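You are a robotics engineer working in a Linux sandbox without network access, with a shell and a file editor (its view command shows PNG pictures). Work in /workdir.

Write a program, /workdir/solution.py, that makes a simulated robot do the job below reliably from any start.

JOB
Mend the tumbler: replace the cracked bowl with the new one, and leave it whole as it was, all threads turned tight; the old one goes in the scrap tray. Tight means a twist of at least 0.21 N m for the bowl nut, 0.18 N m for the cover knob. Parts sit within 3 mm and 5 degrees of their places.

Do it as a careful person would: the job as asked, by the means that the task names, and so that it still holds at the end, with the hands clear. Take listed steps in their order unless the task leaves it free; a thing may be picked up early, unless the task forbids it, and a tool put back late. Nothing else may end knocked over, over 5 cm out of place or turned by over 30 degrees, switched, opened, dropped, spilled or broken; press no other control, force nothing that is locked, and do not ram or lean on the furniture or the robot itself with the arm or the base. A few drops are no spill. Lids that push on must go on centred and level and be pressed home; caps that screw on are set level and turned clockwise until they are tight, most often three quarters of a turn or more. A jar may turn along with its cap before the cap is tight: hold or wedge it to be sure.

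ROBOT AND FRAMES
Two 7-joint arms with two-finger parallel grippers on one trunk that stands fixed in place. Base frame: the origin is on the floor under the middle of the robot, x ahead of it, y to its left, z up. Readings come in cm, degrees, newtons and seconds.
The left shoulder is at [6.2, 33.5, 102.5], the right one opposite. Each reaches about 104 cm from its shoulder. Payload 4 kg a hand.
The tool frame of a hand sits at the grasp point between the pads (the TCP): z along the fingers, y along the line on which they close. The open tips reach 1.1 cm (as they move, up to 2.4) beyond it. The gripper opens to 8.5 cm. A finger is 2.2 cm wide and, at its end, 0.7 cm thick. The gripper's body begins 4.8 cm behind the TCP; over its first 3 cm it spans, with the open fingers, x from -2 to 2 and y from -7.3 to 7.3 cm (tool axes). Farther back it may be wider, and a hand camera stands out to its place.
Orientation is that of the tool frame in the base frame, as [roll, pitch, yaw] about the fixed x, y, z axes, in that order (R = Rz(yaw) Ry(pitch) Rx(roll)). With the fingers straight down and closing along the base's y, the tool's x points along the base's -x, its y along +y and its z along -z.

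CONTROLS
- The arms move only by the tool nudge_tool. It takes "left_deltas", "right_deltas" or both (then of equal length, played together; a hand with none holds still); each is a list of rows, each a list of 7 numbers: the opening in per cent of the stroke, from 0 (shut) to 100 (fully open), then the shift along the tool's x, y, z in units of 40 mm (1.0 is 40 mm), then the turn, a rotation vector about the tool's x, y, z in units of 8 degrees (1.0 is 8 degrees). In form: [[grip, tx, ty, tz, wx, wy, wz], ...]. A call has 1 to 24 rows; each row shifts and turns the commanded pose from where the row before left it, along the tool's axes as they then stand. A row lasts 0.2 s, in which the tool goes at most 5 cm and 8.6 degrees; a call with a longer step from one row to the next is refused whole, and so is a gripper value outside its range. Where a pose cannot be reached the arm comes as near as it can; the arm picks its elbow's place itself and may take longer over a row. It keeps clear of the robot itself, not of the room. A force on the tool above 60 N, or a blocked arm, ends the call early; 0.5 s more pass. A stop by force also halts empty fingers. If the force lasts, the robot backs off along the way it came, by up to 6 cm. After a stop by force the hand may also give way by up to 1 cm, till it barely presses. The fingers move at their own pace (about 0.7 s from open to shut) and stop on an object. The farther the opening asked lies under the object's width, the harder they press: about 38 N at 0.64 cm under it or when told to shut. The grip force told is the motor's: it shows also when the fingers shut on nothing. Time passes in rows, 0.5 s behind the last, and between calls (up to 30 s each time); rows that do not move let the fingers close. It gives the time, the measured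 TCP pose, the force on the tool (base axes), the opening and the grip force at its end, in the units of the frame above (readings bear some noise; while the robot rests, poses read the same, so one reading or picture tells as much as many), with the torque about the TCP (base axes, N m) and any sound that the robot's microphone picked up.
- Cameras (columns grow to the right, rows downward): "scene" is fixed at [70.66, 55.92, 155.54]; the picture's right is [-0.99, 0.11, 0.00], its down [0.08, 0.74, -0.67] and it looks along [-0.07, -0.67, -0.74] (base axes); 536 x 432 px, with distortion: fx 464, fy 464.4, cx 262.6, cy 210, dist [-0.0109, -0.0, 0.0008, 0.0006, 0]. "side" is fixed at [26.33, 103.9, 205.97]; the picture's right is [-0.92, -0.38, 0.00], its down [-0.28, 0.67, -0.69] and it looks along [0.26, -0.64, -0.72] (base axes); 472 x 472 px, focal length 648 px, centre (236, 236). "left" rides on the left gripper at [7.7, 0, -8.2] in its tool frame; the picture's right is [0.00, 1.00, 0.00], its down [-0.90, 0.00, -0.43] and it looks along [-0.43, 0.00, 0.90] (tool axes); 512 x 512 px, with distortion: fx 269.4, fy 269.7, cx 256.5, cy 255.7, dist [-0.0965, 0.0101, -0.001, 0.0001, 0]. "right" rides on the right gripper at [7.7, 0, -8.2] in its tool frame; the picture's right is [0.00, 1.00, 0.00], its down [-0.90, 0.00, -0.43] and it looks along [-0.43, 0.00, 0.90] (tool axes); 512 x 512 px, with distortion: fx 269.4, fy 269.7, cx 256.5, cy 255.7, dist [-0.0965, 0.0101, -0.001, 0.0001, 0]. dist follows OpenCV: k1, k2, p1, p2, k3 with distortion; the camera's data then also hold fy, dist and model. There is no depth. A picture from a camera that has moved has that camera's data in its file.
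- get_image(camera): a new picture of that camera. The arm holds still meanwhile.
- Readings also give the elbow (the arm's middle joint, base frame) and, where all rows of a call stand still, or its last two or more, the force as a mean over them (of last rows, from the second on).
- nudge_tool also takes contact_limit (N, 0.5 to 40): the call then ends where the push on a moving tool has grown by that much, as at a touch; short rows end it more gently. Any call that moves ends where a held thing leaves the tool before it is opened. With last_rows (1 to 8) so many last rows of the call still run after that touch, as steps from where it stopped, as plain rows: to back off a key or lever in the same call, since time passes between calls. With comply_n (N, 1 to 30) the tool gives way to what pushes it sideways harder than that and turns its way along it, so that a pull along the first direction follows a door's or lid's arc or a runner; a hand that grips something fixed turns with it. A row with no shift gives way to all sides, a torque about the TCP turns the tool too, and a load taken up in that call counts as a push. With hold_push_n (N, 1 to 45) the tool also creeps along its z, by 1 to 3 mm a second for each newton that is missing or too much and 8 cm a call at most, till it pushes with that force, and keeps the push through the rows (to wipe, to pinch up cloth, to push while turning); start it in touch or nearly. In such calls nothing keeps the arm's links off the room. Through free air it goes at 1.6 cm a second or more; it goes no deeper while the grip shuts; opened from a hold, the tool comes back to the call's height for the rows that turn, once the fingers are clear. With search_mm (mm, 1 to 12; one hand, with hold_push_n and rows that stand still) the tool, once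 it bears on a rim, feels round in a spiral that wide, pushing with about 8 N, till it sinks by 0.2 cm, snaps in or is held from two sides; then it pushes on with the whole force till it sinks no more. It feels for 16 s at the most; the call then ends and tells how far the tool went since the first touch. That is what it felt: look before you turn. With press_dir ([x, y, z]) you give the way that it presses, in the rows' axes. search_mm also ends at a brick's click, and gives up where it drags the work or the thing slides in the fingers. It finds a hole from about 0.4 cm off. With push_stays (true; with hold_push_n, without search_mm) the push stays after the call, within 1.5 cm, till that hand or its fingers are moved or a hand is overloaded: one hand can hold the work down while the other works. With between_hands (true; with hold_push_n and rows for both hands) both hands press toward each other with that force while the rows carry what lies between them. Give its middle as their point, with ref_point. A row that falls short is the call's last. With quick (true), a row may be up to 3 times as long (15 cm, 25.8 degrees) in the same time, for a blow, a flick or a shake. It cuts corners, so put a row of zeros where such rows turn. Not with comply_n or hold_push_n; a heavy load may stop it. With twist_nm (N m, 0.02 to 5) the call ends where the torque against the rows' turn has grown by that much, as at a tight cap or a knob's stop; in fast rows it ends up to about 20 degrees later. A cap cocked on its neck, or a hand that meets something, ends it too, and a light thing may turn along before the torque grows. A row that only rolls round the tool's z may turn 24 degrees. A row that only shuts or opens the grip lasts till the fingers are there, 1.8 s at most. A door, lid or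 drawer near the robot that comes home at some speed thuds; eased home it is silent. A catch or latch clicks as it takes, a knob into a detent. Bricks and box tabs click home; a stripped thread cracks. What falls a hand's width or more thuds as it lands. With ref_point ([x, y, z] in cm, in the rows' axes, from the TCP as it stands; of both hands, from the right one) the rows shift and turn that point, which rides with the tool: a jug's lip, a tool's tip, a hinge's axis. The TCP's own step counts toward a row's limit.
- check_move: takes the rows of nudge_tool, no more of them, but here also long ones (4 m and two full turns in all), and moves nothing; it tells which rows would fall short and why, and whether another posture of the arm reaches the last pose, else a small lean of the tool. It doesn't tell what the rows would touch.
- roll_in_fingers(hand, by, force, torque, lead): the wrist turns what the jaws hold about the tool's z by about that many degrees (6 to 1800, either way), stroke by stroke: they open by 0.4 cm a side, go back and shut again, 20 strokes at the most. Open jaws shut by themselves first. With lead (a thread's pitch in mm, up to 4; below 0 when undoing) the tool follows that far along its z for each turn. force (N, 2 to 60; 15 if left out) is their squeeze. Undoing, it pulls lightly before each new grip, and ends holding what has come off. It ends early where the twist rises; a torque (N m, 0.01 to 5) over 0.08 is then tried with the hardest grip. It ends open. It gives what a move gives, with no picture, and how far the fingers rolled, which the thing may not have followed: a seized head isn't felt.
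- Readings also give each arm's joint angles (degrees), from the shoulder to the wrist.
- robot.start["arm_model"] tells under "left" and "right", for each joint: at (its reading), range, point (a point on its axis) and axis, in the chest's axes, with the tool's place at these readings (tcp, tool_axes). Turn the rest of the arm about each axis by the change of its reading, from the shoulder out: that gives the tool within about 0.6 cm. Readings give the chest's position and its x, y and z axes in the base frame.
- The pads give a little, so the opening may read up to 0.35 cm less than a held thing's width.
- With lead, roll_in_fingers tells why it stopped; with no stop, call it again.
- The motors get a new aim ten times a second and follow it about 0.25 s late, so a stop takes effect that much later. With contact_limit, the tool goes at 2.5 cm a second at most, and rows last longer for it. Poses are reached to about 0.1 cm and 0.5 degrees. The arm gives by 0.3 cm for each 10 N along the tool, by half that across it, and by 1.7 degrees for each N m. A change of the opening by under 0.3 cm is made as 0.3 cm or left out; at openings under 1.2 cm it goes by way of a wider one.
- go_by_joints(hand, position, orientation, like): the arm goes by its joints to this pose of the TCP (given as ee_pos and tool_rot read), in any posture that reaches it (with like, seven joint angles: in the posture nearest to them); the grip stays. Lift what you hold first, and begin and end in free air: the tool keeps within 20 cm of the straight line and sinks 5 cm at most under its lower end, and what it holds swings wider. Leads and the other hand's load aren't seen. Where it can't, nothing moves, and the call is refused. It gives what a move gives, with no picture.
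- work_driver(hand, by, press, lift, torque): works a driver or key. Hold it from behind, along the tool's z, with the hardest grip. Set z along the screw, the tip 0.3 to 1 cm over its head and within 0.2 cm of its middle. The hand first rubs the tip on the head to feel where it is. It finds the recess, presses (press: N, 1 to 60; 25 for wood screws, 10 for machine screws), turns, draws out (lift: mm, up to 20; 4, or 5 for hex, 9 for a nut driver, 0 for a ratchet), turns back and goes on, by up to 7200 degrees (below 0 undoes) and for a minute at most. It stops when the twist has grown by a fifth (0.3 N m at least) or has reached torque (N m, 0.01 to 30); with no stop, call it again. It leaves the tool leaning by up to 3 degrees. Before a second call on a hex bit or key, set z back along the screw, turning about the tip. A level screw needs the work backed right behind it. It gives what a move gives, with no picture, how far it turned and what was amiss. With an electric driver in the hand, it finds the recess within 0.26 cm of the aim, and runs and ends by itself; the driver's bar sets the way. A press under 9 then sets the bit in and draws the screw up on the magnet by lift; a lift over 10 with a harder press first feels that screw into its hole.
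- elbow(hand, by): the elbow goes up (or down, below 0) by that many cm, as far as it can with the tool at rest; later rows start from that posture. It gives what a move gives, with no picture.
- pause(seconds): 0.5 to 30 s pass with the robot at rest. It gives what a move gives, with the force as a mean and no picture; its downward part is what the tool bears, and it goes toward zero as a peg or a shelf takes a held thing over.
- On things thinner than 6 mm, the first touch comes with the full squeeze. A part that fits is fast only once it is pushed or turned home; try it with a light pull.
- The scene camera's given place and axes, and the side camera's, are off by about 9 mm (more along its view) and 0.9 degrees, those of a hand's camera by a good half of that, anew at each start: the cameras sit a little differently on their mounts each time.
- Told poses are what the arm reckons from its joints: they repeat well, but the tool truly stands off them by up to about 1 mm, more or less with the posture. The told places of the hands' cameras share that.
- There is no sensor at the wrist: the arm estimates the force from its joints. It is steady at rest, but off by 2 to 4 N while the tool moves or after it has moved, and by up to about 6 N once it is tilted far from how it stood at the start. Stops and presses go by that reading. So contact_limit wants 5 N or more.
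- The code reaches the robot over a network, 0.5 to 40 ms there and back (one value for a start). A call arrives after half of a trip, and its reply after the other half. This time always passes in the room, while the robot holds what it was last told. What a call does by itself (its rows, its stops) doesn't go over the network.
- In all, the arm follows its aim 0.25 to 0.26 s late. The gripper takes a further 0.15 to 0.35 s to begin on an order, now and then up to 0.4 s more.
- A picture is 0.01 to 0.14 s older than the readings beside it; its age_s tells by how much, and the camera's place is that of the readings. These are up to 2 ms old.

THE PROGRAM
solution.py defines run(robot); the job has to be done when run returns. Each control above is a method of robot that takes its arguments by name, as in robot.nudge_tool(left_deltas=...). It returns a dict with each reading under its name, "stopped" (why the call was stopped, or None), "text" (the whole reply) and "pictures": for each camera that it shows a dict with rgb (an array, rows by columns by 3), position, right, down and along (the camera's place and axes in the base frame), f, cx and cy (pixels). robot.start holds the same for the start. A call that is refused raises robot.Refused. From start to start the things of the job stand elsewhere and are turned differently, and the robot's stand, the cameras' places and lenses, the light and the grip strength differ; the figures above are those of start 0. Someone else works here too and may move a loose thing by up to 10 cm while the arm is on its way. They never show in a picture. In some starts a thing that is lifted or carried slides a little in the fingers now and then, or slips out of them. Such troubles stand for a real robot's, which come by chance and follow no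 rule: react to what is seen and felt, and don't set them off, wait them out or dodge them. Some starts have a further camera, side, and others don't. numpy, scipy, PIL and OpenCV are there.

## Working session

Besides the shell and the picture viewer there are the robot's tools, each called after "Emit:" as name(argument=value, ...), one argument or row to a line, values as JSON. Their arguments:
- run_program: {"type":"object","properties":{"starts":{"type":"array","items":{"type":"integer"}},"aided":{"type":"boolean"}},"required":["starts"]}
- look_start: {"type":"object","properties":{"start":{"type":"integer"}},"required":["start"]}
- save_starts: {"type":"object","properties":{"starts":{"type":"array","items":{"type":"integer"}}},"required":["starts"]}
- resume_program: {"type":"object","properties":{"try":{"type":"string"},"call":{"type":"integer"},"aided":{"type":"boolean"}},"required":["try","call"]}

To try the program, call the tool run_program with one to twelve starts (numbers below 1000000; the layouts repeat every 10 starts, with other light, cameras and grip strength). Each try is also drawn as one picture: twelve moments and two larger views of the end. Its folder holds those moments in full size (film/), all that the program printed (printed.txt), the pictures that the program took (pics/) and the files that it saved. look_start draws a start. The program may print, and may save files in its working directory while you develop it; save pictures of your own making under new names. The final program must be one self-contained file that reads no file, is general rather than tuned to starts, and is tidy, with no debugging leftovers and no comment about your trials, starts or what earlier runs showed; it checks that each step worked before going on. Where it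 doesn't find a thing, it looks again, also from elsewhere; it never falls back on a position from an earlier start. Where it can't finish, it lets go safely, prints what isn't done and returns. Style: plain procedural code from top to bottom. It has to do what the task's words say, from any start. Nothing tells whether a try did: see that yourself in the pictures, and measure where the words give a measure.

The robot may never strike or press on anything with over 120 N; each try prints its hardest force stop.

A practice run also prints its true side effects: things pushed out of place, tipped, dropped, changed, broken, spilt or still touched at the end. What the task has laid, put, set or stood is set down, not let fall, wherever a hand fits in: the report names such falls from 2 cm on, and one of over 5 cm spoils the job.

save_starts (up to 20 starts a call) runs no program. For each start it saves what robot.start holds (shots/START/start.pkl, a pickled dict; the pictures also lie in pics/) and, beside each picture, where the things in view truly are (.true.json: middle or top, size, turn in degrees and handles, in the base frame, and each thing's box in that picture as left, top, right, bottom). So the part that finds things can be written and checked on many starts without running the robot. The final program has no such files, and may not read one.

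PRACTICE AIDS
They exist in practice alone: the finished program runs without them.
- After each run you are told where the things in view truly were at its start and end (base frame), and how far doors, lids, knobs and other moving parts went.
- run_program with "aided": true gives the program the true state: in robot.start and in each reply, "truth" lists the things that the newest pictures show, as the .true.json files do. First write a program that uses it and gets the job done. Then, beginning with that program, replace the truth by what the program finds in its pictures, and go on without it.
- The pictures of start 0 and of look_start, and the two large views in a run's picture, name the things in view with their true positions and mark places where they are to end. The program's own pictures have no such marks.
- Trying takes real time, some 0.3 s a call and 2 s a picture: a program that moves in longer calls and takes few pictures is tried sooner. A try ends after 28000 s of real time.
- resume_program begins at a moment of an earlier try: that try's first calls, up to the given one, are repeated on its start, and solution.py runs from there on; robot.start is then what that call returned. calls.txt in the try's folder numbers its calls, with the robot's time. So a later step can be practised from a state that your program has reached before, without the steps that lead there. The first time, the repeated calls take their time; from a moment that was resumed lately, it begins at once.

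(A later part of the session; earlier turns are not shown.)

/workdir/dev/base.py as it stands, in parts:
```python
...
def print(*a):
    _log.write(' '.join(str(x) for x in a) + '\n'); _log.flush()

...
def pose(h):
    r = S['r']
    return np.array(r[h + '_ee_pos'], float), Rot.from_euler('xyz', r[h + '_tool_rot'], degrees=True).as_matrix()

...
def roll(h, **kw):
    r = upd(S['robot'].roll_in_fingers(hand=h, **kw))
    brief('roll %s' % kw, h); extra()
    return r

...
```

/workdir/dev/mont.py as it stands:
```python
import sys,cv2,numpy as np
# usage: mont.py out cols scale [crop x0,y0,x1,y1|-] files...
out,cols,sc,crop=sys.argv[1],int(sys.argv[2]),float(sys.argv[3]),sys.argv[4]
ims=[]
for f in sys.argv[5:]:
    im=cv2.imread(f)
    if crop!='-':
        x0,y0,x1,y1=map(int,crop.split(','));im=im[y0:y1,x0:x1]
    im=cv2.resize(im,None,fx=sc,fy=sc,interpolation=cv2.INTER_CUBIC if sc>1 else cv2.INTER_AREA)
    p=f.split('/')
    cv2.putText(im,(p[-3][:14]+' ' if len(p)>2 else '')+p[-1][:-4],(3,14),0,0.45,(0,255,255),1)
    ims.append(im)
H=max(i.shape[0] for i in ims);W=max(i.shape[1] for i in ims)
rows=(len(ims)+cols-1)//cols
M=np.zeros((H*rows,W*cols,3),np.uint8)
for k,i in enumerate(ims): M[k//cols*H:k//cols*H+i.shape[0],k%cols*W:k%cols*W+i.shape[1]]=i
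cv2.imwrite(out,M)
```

Emit:
run_program(
  starts=[0,1,2,3,4,5,6,7,8,9,17,19],
  aided=true,
)

```text
start 0: the program ran to its end; ended at 31 s after 16 calls; force stops 0; side effects: none; picture: runs/008_start0/film.png
truly, at the start (base frame, cm): vibratory tumbler base middle [68.4, -13.6, 84.3], turned -85.0 degrees; new bowl middle [63.5, -35.1, 78.4], turned -175.0 degrees; tumbler cover middle [68.4, -13.6, 91.7], turned -85.0 degrees; cover knob middle [68.4, -13.6, 94.4], turned -85.0 degrees; cracked bowl middle [68.4, -13.6, 87.0], turned -85.0 degrees; scrap tray top [63.1, 14.2, 74.4], turned -96.0 degrees; scrap tray middle [63.1, 14.2, 75.3], turned -96.0 degrees; tumbler parts board middle [66.6, -44.8, 74.4], turned -87.0 degrees
truly, at the end (base frame, cm): vibratory tumbler base middle [68.4, -13.6, 84.3], turned -85.0 degrees; new bowl middle [63.5, -35.1, 78.4], turned -175.0 degrees; tumbler cover middle [68.4, -13.6, 91.7], turned -85.0 degrees; cover knob middle [68.4, -13.6, 94.4], turned -85.0 degrees; cracked bowl middle [68.4, -13.6, 87.0], turned -85.0 degrees; scrap tray top [63.1, 14.2, 74.4], turned -96.0 degrees; tumbler leaflet middle [101.8, -15.1, 87.3], turned -109.0 degrees; scrap tray middle [63.1, 14.2, 75.3], turned -96.0 degrees; tumbler parts board middle [66.6, -44.8, 74.4], turned -87.0 degrees

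start 1: the program ran to its end; ended at 28 s after 16 calls; force stops 0; side effects: none; picture: runs/008_start1/film.png
truly, at the start (base frame, cm): vibratory tumbler base middle [70.2, -12.2, 84.3], turned -34.0 degrees; new bowl middle [58.8, -52.4, 78.4], turned 60.0 degrees; tumbler cover middle [70.2, -12.2, 91.7], turned -34.0 degrees; cover knob middle [70.2, -12.2, 94.4], turned -34.0 degrees; cracked bowl middle [70.2, -12.2, 87.0], turned -34.0 degrees; scrap tray top [70.6, 15.6, 74.4], turned -86.0 degrees
truly, at the end (base frame, cm): vibratory tumbler base middle [70.2, -12.2, 84.3], turned -34.0 degrees; new bowl middle [58.8, -52.4, 78.4], turned 60.0 degrees; tumbler cover middle [70.2, -12.2, 91.7], turned -34.0 degrees; cover knob middle [70.2, -12.2, 94.4], turned -34.0 degrees; cracked bowl middle [70.2, -12.2, 87.0], turned -34.0 degrees; scrap tray top [70.6, 15.6, 74.4], turned -86.0 degrees; tumbler leaflet middle [101.4, -20.9, 87.3], turned -97.0 degrees; scrap tray middle [70.6, 15.6, 75.3], turned -86.0 degrees; tumbler parts board middle [68.2, -42.9, 74.4], turned -88.0 degrees

start 2: the program ran to its end; ended at 28 s after 16 calls; force stops 0; side effects: none; picture: runs/008_start2/film.png
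truly, at the start (base frame, cm): vibratory tumbler base middle [66.4, -14.6, 84.3], turned -105.0 degrees; new bowl middle [73.7, -40.1, 78.4], turned 81.0 degrees; tumbler cover middle [66.4, -14.6, 91.7], turned -105.0 degrees; cover knob middle [66.4, -14.6, 94.4], turned -105.0 degrees; cracked bowl middle [66.4, -14.6, 87.0], turned -105.0 degrees; scrap tray top [71.1, 11.3, 74.4], turned -77.0 degrees
truly, at the end (base frame, cm): vibratory tumbler base middle [66.4, -14.6, 84.3], turned -105.0 degrees; new bowl middle [73.7, -40.1, 78.4], turned 81.0 degrees; tumbler cover middle [66.4, -14.6, 91.7], turned -105.0 degrees; cover knob middle [66.4, -14.6, 94.4], turned -105.0 degrees; cracked bowl middle [66.4, -14.6, 87.0], turned -105.0 degrees; scrap tray top [71.1, 11.3, 74.4], turned -77.0 degrees; scrap tray middle [71.1, 11.3, 75.3], turned -77.0 degrees; tumbler parts board middle [72.9, -42.8, 74.4], turned -81.0 degrees; tumbler leaflet middle [106.3, -9.3, 87.3], turned -84.0 degrees

start 3: the program ran to its end; ended at 32 s after 16 calls; force stops 0; side effects: none; picture: runs/008_start3/film.png
truly, at the start (base frame, cm): vibratory tumbler base middle [69.8, -11.2, 84.3], turned -93.0 degrees; new bowl middle [59.2, -40.2, 78.4], turned 66.0 degrees; tumbler cover middle [69.8, -11.2, 91.7], turned -93.0 degrees; cover knob middle [69.8, -11.2, 94.4], turned -93.0 degrees; cracked bowl middle [69.8, -11.2, 87.0], turned -93.0 degrees; scrap tray top [64.3, 13.8, 74.4], turned -86.0 degrees; scrap tray middle [64.3, 13.8, 75.3], turned -86.0 degrees
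truly, at the end (base frame, cm): vibratory tumbler base middle [69.8, -11.2, 84.3], turned -93.0 degrees; new bowl middle [59.2, -40.2, 78.4], turned 66.0 degrees; tumbler cover middle [69.8, -11.2, 91.7], turned -93.0 degrees; cover knob middle [69.8, -11.2, 94.4], turned -93.0 degrees; cracked bowl middle [69.8, -11.2, 87.0], turned -93.0 degrees; scrap tray top [64.3, 13.8, 74.4], turned -86.0 degrees; tumbler leaflet middle [100.2, -12.7, 87.3], turned -82.0 degrees; scrap tray middle [64.3, 13.8, 75.3], turned -86.0 degrees; tumbler parts board middle [67.9, -38.3, 74.4], turned -85.0 degrees

start 4: the program ran to its end; ended at 28 s after 16 calls; force stops 0; side effects: none; picture: runs/008_start4/film.png
truly, at the start (base frame, cm): vibratory tumbler base middle [62.0, -6.5, 84.3], turned -57.0 degrees; new bowl middle [58.9, -31.7, 78.4], turned -91.0 degrees; tumbler cover middle [62.0, -6.5, 91.7], turned -57.0 degrees; cover knob middle [62.0, -6.5, 94.4], turned -57.0 degrees; cracked bowl middle [62.0, -6.5, 87.0], turned -57.0 degrees; scrap tray top [63.6, 16.8, 74.4], turned -98.0 degrees
truly, at the end (base frame, cm): vibratory tumbler base middle [62.0, -6.5, 84.3], turned -57.0 degrees; new bowl middle [58.9, -31.7, 78.4], turned -91.0 degrees; tumbler cover middle [62.0, -6.5, 91.7], turned -57.0 degrees; cover knob middle [62.0, -6.5, 94.4], turned -57.0 degrees; cracked bowl middle [62.0, -6.5, 87.0], turned -57.0 degrees; scrap tray top [63.6, 16.8, 74.4], turned -98.0 degrees; scrap tray middle [63.6, 16.8, 75.3], turned -98.0 degrees; tumbler leaflet middle [94.1, 0.6, 87.3], turned -76.0 degrees; tumbler parts board middle [69.7, -38.4, 74.4], turned -89.0 degrees

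start 5: the program ran to its end; ended at 29 s after 16 calls; force stops 0; side effects: none; picture: runs/008_start5/film.png
truly, at the start (base frame, cm): vibratory tumbler base middle [68.0, -18.4, 84.3], turned -88.0 degrees; new bowl middle [65.5, -57.7, 78.4], turned 103.0 degrees; tumbler cover middle [68.0, -18.4, 91.7], turned -88.0 degrees; cover knob middle [68.0, -18.4, 94.4], turned -88.0 degrees; cracked bowl middle [68.0, -18.4, 87.0], turned -88.0 degrees; scrap tray top [75.5, 11.7, 74.4], turned -86.0 degrees
truly, at the end (base frame, cm): vibratory tumbler base middle [68.0, -18.4, 84.3], turned -88.0 degrees; new bowl middle [65.5, -57.7, 78.4], turned 103.0 degrees; tumbler cover middle [68.0, -18.4, 91.7], turned -88.0 degrees; cover knob middle [68.0, -18.4, 94.4], turned -88.0 degrees; cracked bowl middle [68.0, -18.4, 87.0], turned -88.0 degrees; scrap tray top [75.5, 11.7, 74.4], turned -86.0 degrees; tumbler parts board middle [73.5, -47.2, 74.4], turned -91.0 degrees; scrap tray middle [75.5, 11.7, 75.3], turned -86.0 degrees; tumbler leaflet middle [105.8, -23.4, 87.3], turned -93.0 degrees

start 6: the program ran to its end; ended at 28 s after 16 calls; force stops 0; side effects: none; picture: runs/008_start6/film.png
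truly, at the start (base frame, cm): vibratory tumbler base middle [68.3, -15.9, 84.3], turned -68.0 degrees; new bowl middle [63.3, -49.6, 78.4], turned 43.0 degrees; tumbler cover middle [68.3, -15.9, 91.7], turned -68.0 degrees; cover knob middle [68.3, -15.9, 94.4], turned -68.0 degrees; cracked bowl middle [68.3, -15.9, 87.0], turned -68.0 degrees; scrap tray top [72.9, 10.2, 74.4], turned -115.0 degrees
truly, at the end (base frame, cm): vibratory tumbler base middle [68.3, -15.9, 84.3], turned -68.0 degrees; new bowl middle [63.3, -49.6, 78.4], turned 43.0 degrees; tumbler cover middle [68.3, -15.9, 91.7], turned -68.0 degrees; cover knob middle [68.3, -15.9, 94.4], turned -68.0 degrees; cracked bowl middle [68.3, -15.9, 87.0], turned -68.0 degrees; scrap tray top [72.9, 10.2, 74.4], turned -115.0 degrees; scrap tray middle [72.9, 10.2, 75.3], turned -115.0 degrees; tumbler parts board middle [72.7, -47.6, 74.4], turned -84.0 degrees; tumbler leaflet middle [105.9, -18.6, 87.3], turned -81.0 degrees

start 7: the program ran to its end; ended at 32 s after 16 calls; force stops 0; side effects: none; picture: runs/008_start7/film.png
truly, at the start (base frame, cm): vibratory tumbler base middle [61.5, -4.3, 84.3], turned -107.0 degrees; new bowl middle [63.0, -42.3, 78.4], turned -53.0 degrees; tumbler cover middle [61.5, -4.3, 91.7], turned -107.0 degrees; cover knob middle [61.5, -4.3, 94.4], turned -107.0 degrees; cracked bowl middle [61.5, -4.3, 87.0], turned -107.0 degrees; scrap tray top [63.5, 20.8, 74.4], turned -73.0 degrees; scrap tray middle [63.5, 20.8, 75.3], turned -73.0 degrees
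truly, at the end (base frame, cm): vibratory tumbler base middle [61.5, -4.3, 84.3], turned -107.0 degrees; new bowl middle [63.0, -42.3, 78.4], turned -53.0 degrees; tumbler cover middle [61.5, -4.3, 91.7], turned -107.0 degrees; cover knob middle [61.5, -4.3, 94.4], turned -107.0 degrees; cracked bowl middle [61.5, -4.3, 87.0], turned -107.0 degrees; scrap tray top [63.5, 20.8, 74.4], turned -73.0 degrees; scrap tray middle [63.5, 20.8, 75.3], turned -73.0 degrees; tumbler leaflet middle [95.6, -5.2, 87.3], turned -88.0 degrees; tumbler parts board middle [67.0, -33.9, 74.4], turned -89.0 degrees

start 8: the program ran to its end; ended at 31 s after 16 calls; force stops 0; side effects: none; picture: runs/008_start8/film.png
truly, at the start (base frame, cm): vibratory tumbler base middle [69.5, -13.2, 84.3], turned -88.0 degrees; new bowl middle [74.2, -36.9, 78.4], turned 132.0 degrees; tumbler cover middle [69.5, -13.2, 91.7], turned -88.0 degrees; cover knob middle [69.5, -13.2, 94.4], turned -88.0 degrees; cracked bowl middle [69.5, -13.2, 87.0], turned -88.0 degrees; scrap tray top [71.5, 10.7, 74.4], turned -83.0 degrees
truly, at the end (base frame, cm): vibratory tumbler base middle [69.5, -13.2, 84.3], turned -88.0 degrees; new bowl middle [74.2, -36.9, 78.4], turned 132.0 degrees; tumbler cover middle [69.5, -13.2, 91.7], turned -88.0 degrees; cover knob middle [69.5, -13.2, 94.4], turned -88.0 degrees; cracked bowl middle [69.5, -13.2, 87.0], turned -88.0 degrees; scrap tray top [71.5, 10.7, 74.4], turned -83.0 degrees; scrap tray middle [71.5, 10.7, 75.3], turned -83.0 degrees; tumbler parts board middle [72.9, -45.5, 74.4], turned -91.0 degrees; tumbler leaflet middle [106.7, -19.8, 87.3], turned -90.0 degrees

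start 9: the program ran to its end; ended at 30 s after 16 calls; force stops 0; side effects: none; picture: runs/008_start9/film.png
truly, at the start (base frame, cm): vibratory tumbler base middle [67.9, -15.7, 84.3], turned -123.0 degrees; new bowl middle [65.0, -52.0, 78.4], turned -141.0 degrees; tumbler cover middle [67.9, -15.7, 91.7], turned -123.0 degrees; cover knob middle [67.9, -15.7, 94.4], turned -123.0 degrees; cracked bowl middle [67.9, -15.7, 87.0], turned -123.0 degrees; scrap tray top [75.4, 8.4, 74.4], turned -94.0 degrees
truly, at the end (base frame, cm): vibratory tumbler base middle [67.9, -15.7, 84.3], turned -123.0 degrees; new bowl middle [65.0, -52.0, 78.4], turned -141.0 degrees; tumbler cover middle [67.9, -15.7, 91.7], turned -123.0 degrees; cover knob middle [67.9, -15.7, 94.4], turned -123.0 degrees; cracked bowl middle [67.9, -15.7, 87.0], turned -123.0 degrees; scrap tray top [75.4, 8.4, 74.4], turned -94.0 degrees; scrap tray middle [75.4, 8.4, 75.3], turned -94.0 degrees; tumbler parts board middle [72.5, -42.1, 74.4], turned -93.0 degrees; tumbler leaflet middle [105.5, -24.1, 87.3], turned -85.0 degrees

start 17: the program ran to its end; ended at 32 s after 16 calls; force stops 0; side effects: none; picture: runs/008_start17/film.png
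truly, at the start (base frame, cm): vibratory tumbler base middle [61.5, -4.3, 84.3], turned -107.0 degrees; new bowl middle [63.0, -42.3, 78.4], turned -53.0 degrees; tumbler cover middle [61.5, -4.3, 91.7], turned -107.0 degrees; cover knob middle [61.5, -4.3, 94.4], turned -107.0 degrees; cracked bowl middle [61.5, -4.3, 87.0], turned -107.0 degrees; scrap tray top [63.5, 20.8, 74.4], turned -73.0 degrees; tumbler parts board middle [67.0, -33.9, 74.4], turned -89.0 degrees
truly, at the end (base frame, cm): vibratory tumbler base middle [61.5, -4.3, 84.3], turned -107.0 degrees; new bowl middle [63.0, -42.3, 78.4], turned -53.0 degrees; tumbler cover middle [61.5, -4.3, 91.7], turned -107.0 degrees; cover knob middle [61.5, -4.3, 94.4], turned -107.0 degrees; cracked bowl middle [61.5, -4.3, 87.0], turned -107.0 degrees; scrap tray top [63.5, 20.8, 74.4], turned -73.0 degrees; scrap tray middle [63.5, 20.8, 75.3], turned -73.0 degrees; tumbler leaflet middle [95.6, -5.2, 87.3], turned -88.0 degrees; tumbler parts board middle [67.0, -33.9, 74.4], turned -89.0 degrees

start 19: the program ran to its end; ended at 31 s after 16 calls; force stops 0; side effects: none; picture: runs/008_start19/film.png
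truly, at the start (base frame, cm): vibratory tumbler base middle [67.9, -15.7, 84.3], turned -123.0 degrees; new bowl middle [65.0, -52.0, 78.4], turned -141.0 degrees; tumbler cover middle [67.9, -15.7, 91.7], turned -123.0 degrees; cover knob middle [67.9, -15.7, 94.4], turned -123.0 degrees; cracked bowl middle [67.9, -15.7, 87.0], turned -123.0 degrees; scrap tray top [75.4, 8.4, 74.4], turned -94.0 degrees
truly, at the end (base frame, cm): vibratory tumbler base middle [67.9, -15.7, 84.3], turned -123.0 degrees; new bowl middle [65.0, -52.0, 78.4], turned -141.0 degrees; tumbler cover middle [67.9, -15.7, 91.7], turned -123.0 degrees; cover knob middle [67.9, -15.7, 94.4], turned -123.0 degrees; cracked bowl middle [67.9, -15.7, 87.0], turned -123.0 degrees; scrap tray top [75.4, 8.4, 74.4], turned -94.0 degrees; scrap tray middle [75.4, 8.4, 75.3], turned -94.0 degrees; tumbler parts board middle [72.5, -42.1, 74.4], turned -93.0 degrees; tumbler leaflet middle [105.5, -24.1, 87.3], turned -85.0 degrees
```

```bash
cd /workdir; for s in 0 5 9; do cat runs/008_start$s/log.txt | cut -c1-190 | sed 's/ T \[[^]]*\]//'; done; ls runs/008_start0/pics | grep png | tr '\n' ' '; python3 dev/mont.py v/a.png 4 0.95 - runs/008_start*/pics/005_right.png
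```

```text
move->[ 38.  36. 114.] t 5.2 p [38.02, 35.89, 113.99] r [180.0, 32.1, 144.9] F [-2.7, -1.9, 1.0] w 8.53 g 0.0 j [-73, 62, -146, 107, 52, 96, 154] 
gbj t 13.6 p [42.01, -27.06, 124.06] r [180.0, -39.8, 0.0] F [1.6, -0.4, -1.2] w 8.53 g 0.0 j [-1, -19, -11, 98, 3, 61, -11] 
move->[ 63.638 -15.124 101.   ] t 16.3 p [63.78, -15.03, 100.95] r [180.0, -30.1, 17.9] F [0.7, 0.4, 0.2] w 8.53 g 0.0 j [4, 24, -17, 91, 13, 35, -10] 
move->[ 62.419 -11.314 100.   ] t 20.5 p [62.38, -11.35, 100.06] r [-179.8, -0.1, 157.9] F [1.8, -0.1, -0.2] w 8.53 g 0.0 j [4, 50, -47, 48, 35, 92, 119] 
move->[ 64.857 -18.933 100.   ] t 23.5 p [64.88, -18.9, 100.02] r [-180.0, -0.3, 62.3] F [0.1, 0.6, -0.8] w 8.53 g 0.0 j [1, 46, -30, 49, 21, 88, 37] 
move->[ 65.276 -10.4    99.   ] t 26.5 p [65.16, -10.41, 98.94] r [-180.0, 0.0, -32.0] F [0.0, 1.0, -0.3] w 8.53 g 0.1 j [17, 49, -9, 40, 7, 90, -56] 
move->[ 68.4 -13.6  98.5] t 29.5 p [68.45, -13.61, 98.5] r [-179.7, 0.1, -127.6] F [0.0, 0.7, -0.2] w 8.53 g 0.1 j [18, 53, 6, 32, -4, 93, -143] 
move->[ 68.4 -13.6  96. ] t 31.0 p [68.38, -13.6, 95.94] r [179.8, -0.1, -127.0] F [-0.1, 0.5, -0.4] w 4.45 g 0.1 j [18, 53, 5, 36, -4, 89, -142] 
move->[ 38.  36. 114.] t 4.0 p [37.97, 36.04, 114.04] r [-179.7, 32.4, 145.0] F [1.2, -0.8, -0.7] w 8.53 g 0.0 j [-94, 50, -134, 107, 37, 76, 175] 
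gbj t 12.2 p [41.96, -27.04, 124.0] r [179.8, -40.1, 0.2] F [1.6, -1.3, -0.6] w 8.53 g 0.1 j [1, -19, -10, 98, 5, 61, -13] 
move->[ 63.143 -19.587 101.   ] t 14.6 p [63.23, -19.45, 100.98] r [-179.9, -30.0, 13.6] F [0.0, -0.7, -1.9] w 8.53 g 0.2 j [4, 21, -12, 94, 8, 34, -6] 
move->[ 62.193 -15.701 100.   ] t 18.8 p [62.15, -15.69, 100.01] r [179.7, 0.0, 153.8] F [0.6, -0.2, -0.4] w 8.53 g 0.0 j [-1, 47, -45, 54, 31, 88, 119] 
move->[ 64.092 -23.472 100.   ] t 21.8 p [64.05, -23.52, 100.03] r [-179.9, 0.0, 58.3] F [1.4, 0.2, -2.1] w 8.53 g 0.0 j [-1, 43, -26, 54, 17, 85, 39] 
move->[ 65.108 -14.989  99.   ] t 24.8 p [65.07, -15.04, 98.83] r [179.9, -0.1, -36.0] F [3.9, -0.5, -2.7] w 8.53 g 0.2 j [15, 46, -5, 47, 3, 86, -54] 
move->[ 68.  -18.4  98.5] t 27.7 p [67.99, -18.4, 98.56] r [-179.8, -0.1, -131.3] F [1.4, 0.9, -1.8] w 8.53 g 0.0 j [17, 50, 12, 40, -9, 90, -140] 
move->[ 68.  -18.4  96. ] t 29.0 p [68.06, -18.38, 96.03] r [179.9, 0.0, -131.2] F [1.7, 0.3, -4.0] w 4.5 g 0.1 j [17, 50, 12, 44, -9, 86, -139] 
move->[ 38.  36. 114.] t 4.4 p [38.0, 35.98, 114.0] r [180.0, 32.2, 145.0] F [-0.2, -0.4, -0.8] w 8.51 g 0.1 j [-89, 53, -136, 107, 41, 80, 170] 
gbj t 12.3 p [41.99, -27.0, 123.97] r [180.0, -40.1, -0.1] F [2.2, -0.5, -0.6] w 8.51 g 0.2 j [0, -19, -10, 99, 4, 60, -12] 
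move->[ 63.096 -17.086 101.   ] t 14.7 p [63.11, -17.01, 101.03] r [-180.0, -29.8, 16.2] F [1.7, -0.8, -2.1] w 8.51 g 0.1 j [4, 22, -14, 93, 10, 34, -7] 
move->[ 61.987 -13.243 100.   ] t 19.1 p [61.99, -13.27, 99.93] r [179.9, 0.0, 155.9] F [0.8, 0.1, -1.5] w 8.51 g 0.1 j [1, 48, -47, 52, 33, 89, 118] 
move->[ 64.205 -20.929 100.   ] t 22.1 p [64.13, -21.0, 100.07] r [179.9, -0.1, 61.2] F [-0.1, 0.5, -2.5] w 8.51 g 0.2 j [0, 44, -28, 52, 19, 86, 38] 
move->[ 64.87  -12.411  99.   ] t 25.2 p [64.85, -12.3, 99.03] r [180.0, 0.1, -33.9] F [0.3, 0.2, -1.2] w 8.51 g 0.1 j [16, 47, -7, 44, 5, 88, -55] 
move->[ 67.9 -15.7  98.5] t 28.2 p [67.93, -15.71, 98.53] r [179.9, -0.1, -129.0] F [-0.3, -0.3, -1.9] w 8.51 g 0.1 j [18, 51, 9, 37, -7, 91, -141] 
move->[ 67.9 -15.7  96. ] t 29.5 p [67.83, -15.75, 95.98] r [-179.8, 0.3, -128.9] F [0.0, 1.7, -0.4] w 4.44 g 0.1 j [18, 50, 9, 43, -7, 86, -141] 
000_left.png 000_right.png 000_scene.png 000_side.png 003_left.png 006_right.png 008_right.png 011_right.png 013_right.png 016_right.png 018_right.png 020_right.png 
```

```bash
cd /workdir; python3 dev/mont.py v/a.png 4 0.85 - runs/008_start{0,2,4,5,7,8}/pics/006_right.png runs/008_start{5,7}/pics/003_left.png runs/008_start4/pics/0{08,11,16,18}_right.png
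```

```text
[ WARN:0@0.041] global loadsave.cpp:275 findDecoder imread_('runs/008_start2/pics/006_right.png'): can't open/read file: check file path/integrity
Traceback (most recent call last):
  File "/workdir/dev/mont.py", line 9, in <module>
    im=cv2.resize(im,None,fx=sc,fy=sc,interpolation=cv2.INTER_CUBIC if sc>1 else cv2.INTER_AREA)
cv2.error: OpenCV(4.12.0) /io/opencv/modules/imgproc/src/resize.cpp:4208: error: (-215:Assertion failed) !ssize.empty() in function 'resize'
```

View /workdir/v/a.png

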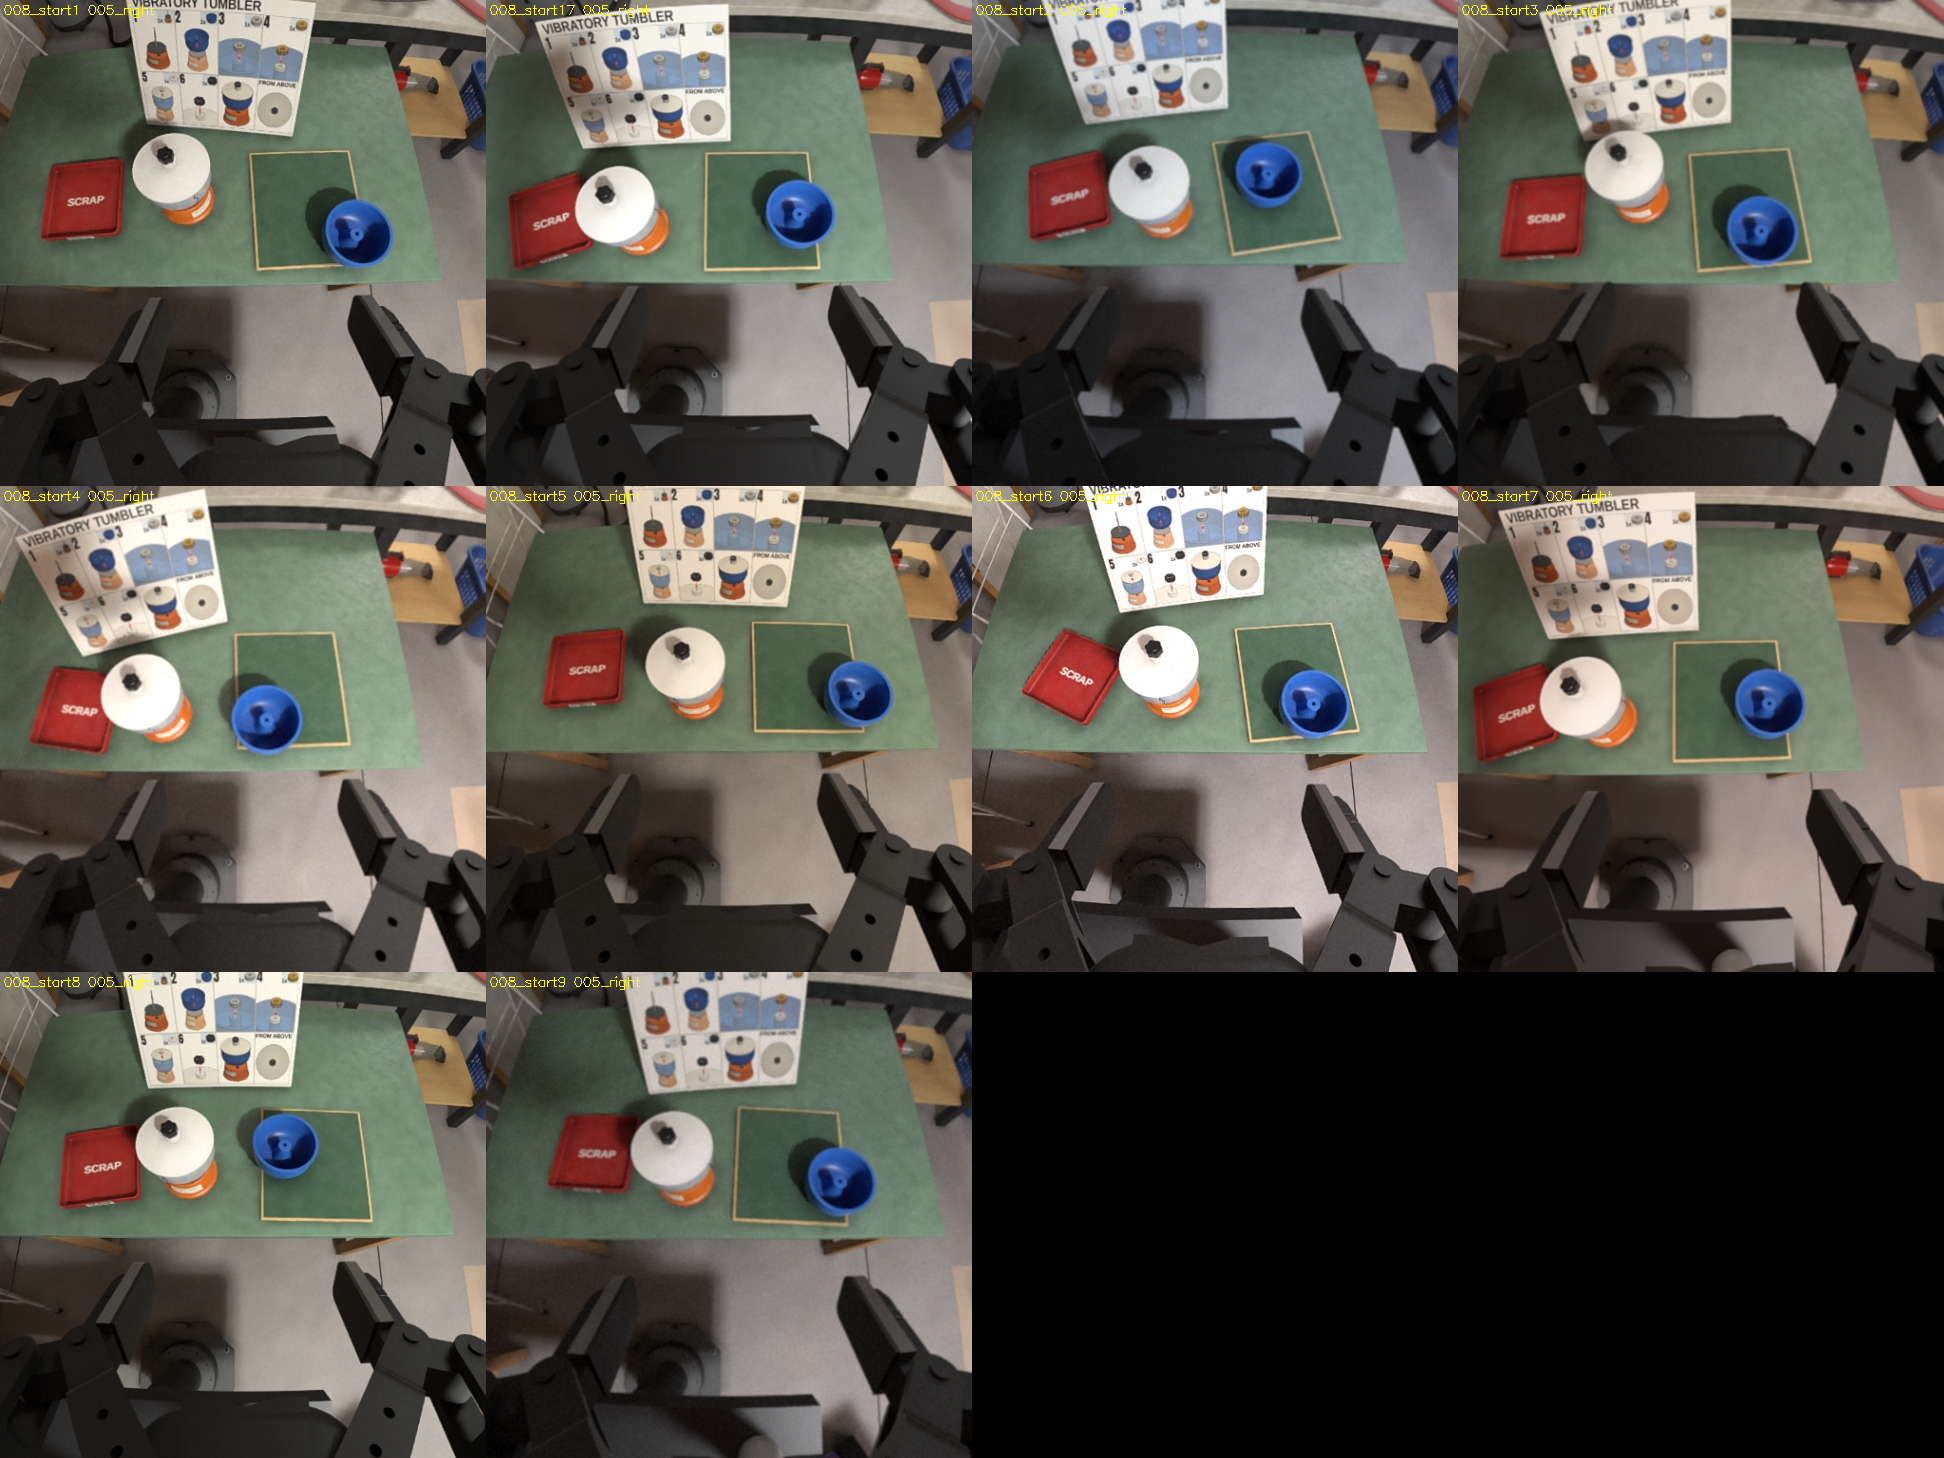

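```bash
cd /workdir; cat > dev/vis.py <<'EOF'
import numpy as np, cv2, pickle, glob
from scipy.optimize import least_squares
from scipy.spatial.transform import Rotation
np.set_printoptions(precision=3, suppress=True, linewidth=200)
UP = np.array([0.0, 0.0, 1.0])

def camera(picture, mount=np.zeros(6)):
    axes = np.column_stack([picture['right'], picture['down'], picture['along']])
    u, _, vt = np.linalg.svd(axes)
    axes = u @ vt
    return dict(at=np.array(picture['position'], float) + axes @ mount[:3],
                axes=axes @ Rotation.from_rotvec(mount[3:]).as_matrix(),
                focal=np.array([picture['f'], picture.get('fy', picture['f'])], float),
                centre=np.array([picture['cx'], picture['cy']], float),
                dist=np.array(picture.get('dist', np.zeros(5)), float))

def project(cam, points):
    local = (points - cam['at']) @ cam['axes']
    depth = np.maximum(local[..., 2], 1e-3)
    x, y = local[..., 0] / depth, local[..., 1] / depth
    k1, k2, p1, p2, k3 = cam['dist']
    r2 = np.minimum(x * x + y * y, 4.0)
    gain = 1 + r2 * (k1 + r2 * (k2 + r2 * k3))
    bent = np.stack([x * gain + 2 * p1 * x * y + p2 * (r2 + 2 * x * x),
                     y * gain + p1 * (r2 + 2 * y * y) + 2 * p2 * x * y], -1)
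    return bent * cam['focal'] + cam['centre'] - PIX

PIX = 0.0

def sample(image, px):
    px = px.astype(np.float32)
    return cv2.remap(image, px[..., 0], px[..., 1], cv2.INTER_LINEAR, borderMode=cv2.BORDER_CONSTANT)

def circle(centre, radius, angles, axis=UP):
    a = np.cross([0.0, 1.0, 0.0], axis)
    a /= np.linalg.norm(a)
    b = np.cross(axis, a)
    return centre + radius * (np.outer(np.cos(angles), a) + np.outer(np.sin(angles), b))

def load(run):
    return {k['tag']: k for k in pickle.load(open(run + '/kept.pkl', 'rb'))}

def true(k, name):
    for x in (k['truth'] if isinstance(k['truth'], list) else k['truth']['things']):
        if x['name'] == name and 'centre' in x:
            return np.array(x['centre'])
EOF
cat > dev/t1.py <<'EOF'
exec(open('dev/vis.py').read())
ims=[]
for s in range(10):
    K=load(f'runs/008_start{s}')
    p=K['s1']['pic'];cam=camera(p)
    xs=np.arange(110,40,-0.25);ys=np.arange(45,-95,-0.25)
    P=np.stack(np.broadcast_arrays(xs[:,None],ys[None,:],74.0),-1)
    im=sample(p['rgb'],project(cam,P))[...,::-1].copy()
    for x in range(50,110,10): cv2.putText(im,str(x),(0,int((110-x)*4)),0,0.35,(0,255,255))
    for y in range(-90,45,10): cv2.putText(im,str(y),(int((45-y)*4)-8,275),0,0.35,(0,255,255))
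    cv2.circle(im,(int((45+33.5)*4),int((110-6.2)*4)),int(72*4),(255,255,0))
    ims.append(im)
    if s==0:
        for t,k in K.items():
            h='left' if t=='left' else 'right'
            R=Rotation.from_euler('xyz',k['read'][h+'_tool_rot'],degrees=True).as_matrix()
            c=camera(k['pic'])
            print(t,R.T@(c['at']-k['read'][h+'_ee_pos']),np.degrees(Rotation.from_matrix(R.T@c['axes']).as_euler('zyx')))
ims+= [np.zeros_like(im)]*2
cv2.imwrite('v/a.png',np.vstack([np.hstack(ims[i*3:i*3+3]) for i in range(4)]))
EOF
python3 dev/t1.py
```

```text
left [ 7.734 -0.057 -8.181] [ 89.952 -25.371   0.008]
s1 [ 7.758  0.04  -8.218] [ 90.021 -25.571   0.076]
c0 [ 7.709  0.043 -8.234] [ 90.061 -25.597   0.086]
c1 [ 7.693 -0.017 -8.227] [ 90.089 -25.421   0.022]
c2 [ 7.63   0.015 -8.22 ] [ 89.966 -25.553   0.105]
c3 [ 7.73   0.028 -8.23 ] [ 90.024 -25.64   -0.053]
c4 [ 7.724 -0.058 -8.253] [ 89.971 -25.433  -0.133]
c5 [ 7.714 -0.039 -8.227] [ 89.993 -25.379  -0.081]
```

View /workdir/v/a.png

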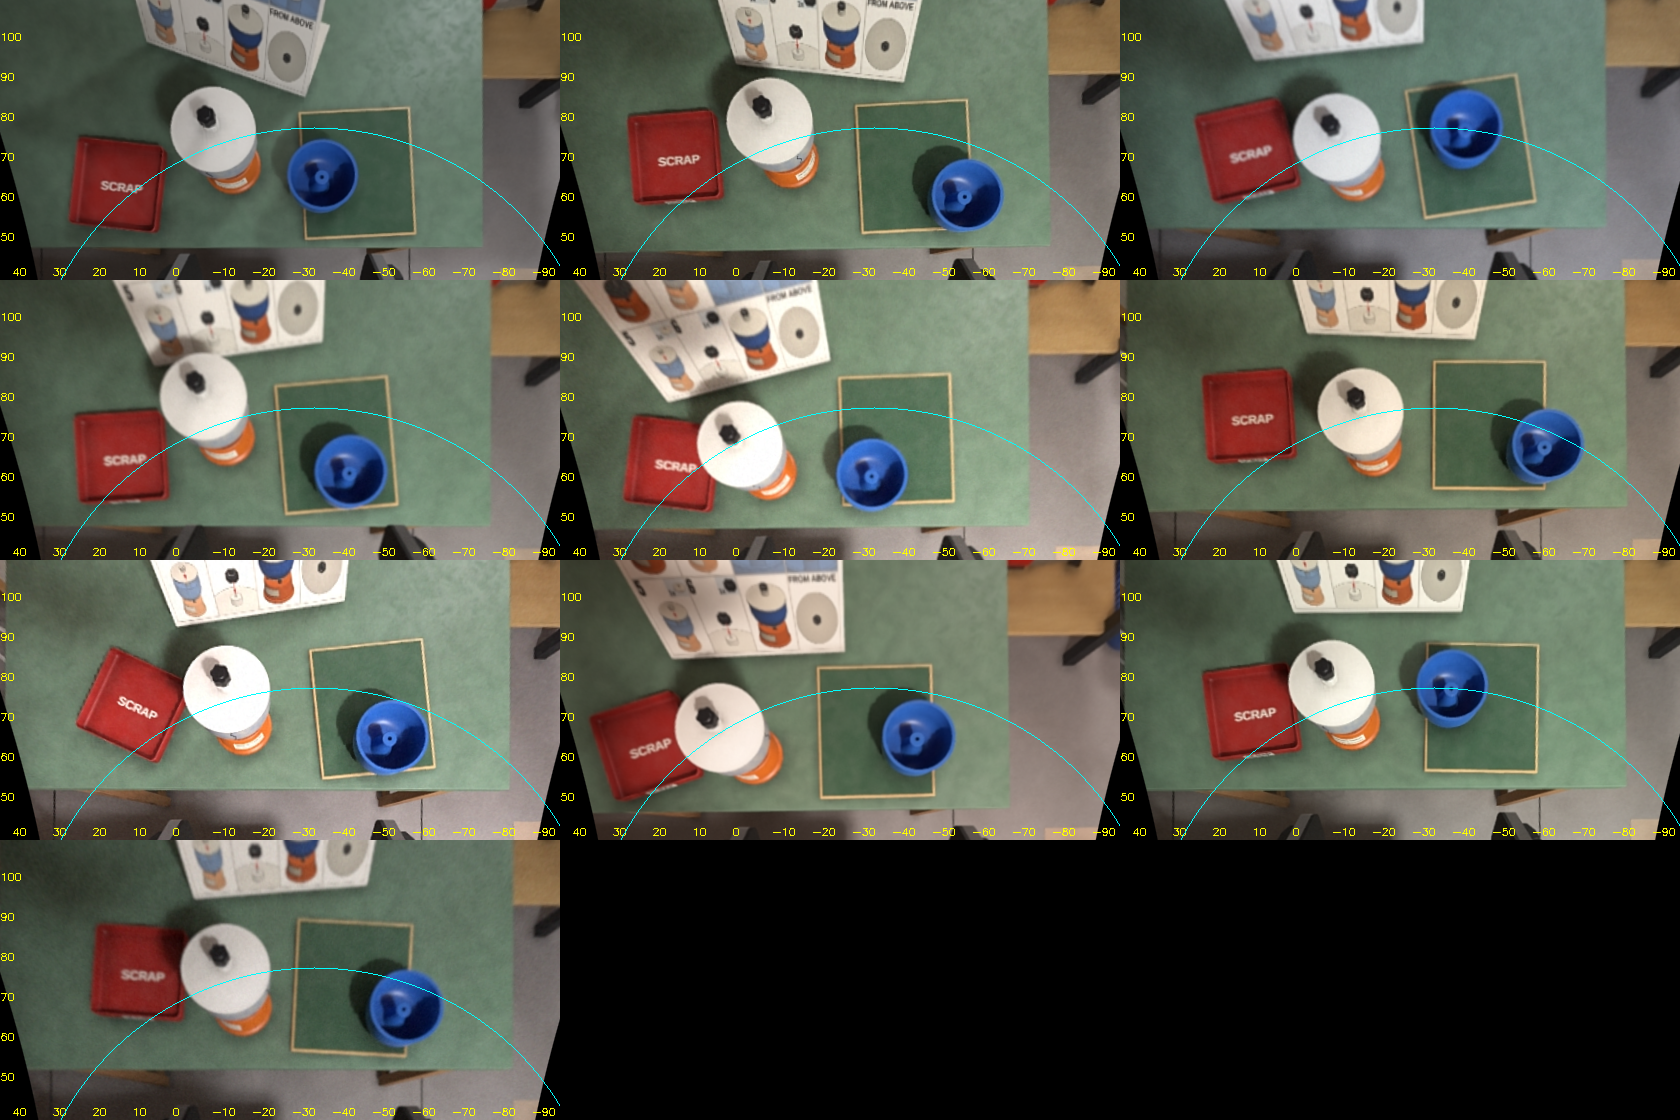

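```bash
cd /workdir; cat > dev/t2.py <<'EOF'
exec(open('dev/vis.py').read())
import sys
def edges(img, px, nrm, reach):
    steps = np.arange(-reach, reach + 0.01, 0.5)
    line = px[:, None] + steps[None, :, None] * nrm[:, None]
    prof = sample(img, line)
    g = prof[:, :-2] - prof[:, 2:]
    k = np.argmax(g[:, 1:-1], 1) + 1
    i = np.arange(len(px))
    a, b, c = g[i, k - 1], g[i, k], g[i, k + 1]
    off = steps[k + 1] + 0.5 * np.clip(0.5 * (a - c) / np.minimum(a - 2 * b + c, -1e-6), -1, 1)
    inside = np.all((line > 1) & (line < 510), (1, 2))
    return off, b * inside, prof
ang = np.linspace(0, 2 * np.pi, 180, endpoint=False)
def ring(cam, c, r, axis=UP):
    px = project(cam, circle(c, r, ang, axis))
    t = np.roll(px, -1, 0) - np.roll(px, 1, 0)
    n = np.stack([t[:, 1], -t[:, 0]], 1); n /= np.linalg.norm(n, axis=1)[:, None]
    if np.sum(n * (px - px.mean(0))) < 0: n = -n
    return px, n
M0=Rotation.from_euler('zyx',[90,-25.5,0],degrees=True).as_matrix()
for mode in ['cam','tcp']:
  for s in [0,1,2,3,4,5,6,7,8,9,17,19]:
    K=load(f'runs/008_start{s}')
    T=true(K['c0'],'tumbler cover')
    pics=[]
    for t in ['s1','c0','c1','c2','c3','c4','c5']:
        p=dict(K[t]['pic'])
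        if mode=='tcp':
            R=Rotation.from_euler('xyz',K[t]['read']['right_tool_rot'],degrees=True).as_matrix()
            p['position']=K[t]['read']['right_ee_pos']+R@[7.7,0,-8.23]
            A=R@M0; p['right'],p['down'],p['along']=A.T
        p['f32']=cv2.GaussianBlur(p['rgb'].astype(np.float32).min(2),(0,0),0.8)
        pics.append(p)
    x=np.r_[np.zeros(6),T[0],T[1],90.6,0]
    for reach in [30,12,4,3]:
        obs=[]
        for p in pics:
            px,n=ring(camera(p,x[:6]),x[6:9],7.8)
            off,st,prof=edges(p['f32'],px,n,reach if p is not pics[0] else max(3,reach/3))
            q=px+off[:,None]*n
            ok=(st>6)&(q[:,1]<275)|((st>6)&(np.abs(q[:,0]-256)<55)&(q[:,1]<400))
            obs.append((q[ok],n[ok],ang[ok]))
        def res(x):
            return np.concatenate([np.sum((project(camera(p,x[:6]),circle(x[6:9],7.8,a))-q)*n,1)+x[9] for p,(q,n,a) in zip(pics,obs)]+[x[:3]/0.5*0.3,np.degrees(x[3:6])/0.5*0.3])
        sol=least_squares(res,x,loss='cauchy',f_scale=max(0.5,reach/8),x_scale=[1,1,1,.02,.02,.02,1,1,1,1]);x=sol.x
    per=[]
    for p,(q,n,a) in zip(pics,obs):
        f=least_squares(lambda c:np.sum((project(camera(p,x[:6]),circle(c,7.8,a))-q)*n,1)+x[9],x[6:9],loss='cauchy',f_scale=0.4)
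        per.append(f.x-x[6:9])
    per=np.array(per)
    print(mode,s,'t',x[:3].round(2),'w',np.degrees(x[3:6]).round(2),'c',(x[6:8]-T[:2]).round(2),x[8].round(2),'b',x[9].round(2),'mad',np.median(np.abs(sol.fun)).round(2),'per',np.abs(per[1:]).max(0).round(2),per[0].round(2))
EOF
python3 dev/t2.py
```

```text
cam 0 t [ 0.34 -0.14 -0.85] w [-0.15  0.23 -0.07] c [-0.   -0.08] 90.8 b 0.38 mad 0.17 per [0.02 0.01 0.04] [ 0.04  0.05 -0.13]
cam 1 t [-0.79 -0.33 -0.11] w [-0.14  0.19  0.57] c [-0.09  0.02] 90.75 b 0.23 mad 0.15 per [0.03 0.03 0.05] [-0.02  0.   -0.  ]
cam 2 t [ 0.21  0.3  -0.03] w [ 0.23  0.24 -0.23] c [0.03 0.12] 90.96 b 0.54 mad 0.2 per [0.03 0.05 0.05] [-0.01  0.01  0.01]
cam 3 t [-0.21  0.46 -0.09] w [-0.03 -0.11 -0.  ] c [ 0.09 -0.1 ] 90.9 b 0.46 mad 0.16 per [0.05 0.02 0.06] [-0.02 -0.01  0.03]
cam 4 t [-0.39 -0.28 -0.69] w [-0.31 -0.16  0.39] c [ 0.07 -0.02] 90.82 b 0.47 mad 0.13 per [0.04 0.04 0.02] [-0.01 -0.01 -0.01]
cam 5 t [ 0.    0.21 -0.43] w [0.27 0.04 0.49] c [-0.04 -0.03] 90.94 b 0.39 mad 0.15 per [0.06 0.01 0.03] [ 0.03  0.03 -0.08]
cam 6 t [ 0.36 -0.14  0.39] w [ 0.14 -0.22 -0.34] c [-0.03 -0.04] 90.82 b 0.33 mad 0.18 per [0.03 0.03 0.04] [-0.   -0.01  0.02]
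cam 7 t [-0.33 -0.31  0.98] w [-0.03  0.41  0.48] c [-0.05  0.06] 90.88 b 0.51 mad 0.17 per [0.03 0.04 0.04] [ 0.01  0.02 -0.04]
cam 8 t [-0.06  0.12 -0.18] w [0.31 0.23 0.12] c [0.01 0.04] 90.87 b 0.33 mad 0.13 per [0.07 0.03 0.03] [-0.    0.01 -0.02]
cam 9 t [-0.37 -0.12  1.03] w [ 0.12  0.19 -0.36] c [0.02 0.06] 91.08 b 0.76 mad 0.22 per [0.02 0.03 0.1 ] [ 0.05  0.04 -0.13]
cam 17 t [-0.32  0.19 -0.12] w [-0.38 -0.34  0.31] c [ 0.08 -0.08] 90.89 b 0.46 mad 0.14 per [0.01 0.02 0.02] [ 0.01  0.03 -0.05]
cam 19 t [0.5  0.03 1.34] w [ 0.17 -0.07  0.67] c [ 0.06 -0.04] 90.87 b 0.37 mad 0.19 per [0.06 0.03 0.02] [-0.   -0.   -0.02]
tcp 0 t [ 0.35 -0.13 -0.78] w [-0.09  0.17 -0.15] c [ 0.04 -0.03] 90.75 b 0.3 mad 0.14 per [0.03 0.03 0.02] [-0.02 -0.   -0.01]
tcp 1 t [-0.79 -0.3  -0.09] w [-0.07  0.2   0.47] c [-0.03  0.06] 90.75 b 0.15 mad 0.2 per [0.01 0.04 0.07] [-0.06 -0.05  0.15]
tcp 2 t [0.2  0.23 0.11] w [ 0.21  0.23 -0.09] c [-0.01  0.1 ] 90.84 b 0.44 mad 0.16 per [0.02 0.02 0.04] [-0.06 -0.01  0.07]
tcp 3 t [-0.25  0.46 -0.04] w [ 0.07 -0.01 -0.08] c [ 0.09 -0.04] 90.82 b 0.57 mad 0.18 per [0.04 0.02 0.02] [ 0.05  0.04 -0.09]
tcp 4 t [-0.4  -0.29 -0.61] w [-0.28 -0.1   0.33] c [0.02 0.03] 90.73 b 0.49 mad 0.12 per [0.01 0.02 0.01] [ 0.    0.01 -0.02]
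tcp 5 t [ 0.01  0.18 -0.3 ] w [0.27 0.05 0.35] c [ 0.01 -0.03] 90.79 b 0.35 mad 0.15 per [0.03 0.02 0.03] [ 0.02  0.01 -0.03]
tcp 6 t [ 0.39 -0.21  0.5 ] w [ 0.1  -0.26 -0.29] c [-0.01 -0.01] 90.68 b 0.27 mad 0.18 per [0.05 0.02 0.04] [-0.05 -0.02  0.06]
tcp 7 t [-0.33 -0.39  1.11] w [-0.11  0.36  0.47] c [-0.    0.06] 90.75 b 0.43 mad 0.2 per [0.05 0.03 0.04] [-0.02 -0.01  0.01]
tcp 8 t [-0.01  0.1  -0.13] w [0.33 0.06 0.24] c [-0.02 -0.05] 90.78 b 0.41 mad 0.15 per [0.04 0.04 0.02] [ 0.06  0.02 -0.08]
tcp 9 t [-0.39 -0.15  1.08] w [ 0.16  0.16 -0.16] c [-0.    0.08] 91.0 b 0.77 mad 0.21 per [0.02 0.04 0.11] [ 0.06  0.04 -0.16]
tcp 17 t [-0.36  0.13  0.04] w [-0.37 -0.24  0.28] c [ 0.05 -0.03] 90.73 b 0.33 mad 0.15 per [0.01 0.01 0.02] [-0.03 -0.04  0.07]
tcp 19 t [0.5  0.05 1.4 ] w [ 0.26 -0.04  0.47] c [0.03 0.01] 90.79 b 0.35 mad 0.18 per [0.02 0.02 0.02] [-0.03 -0.01  0.01]
```

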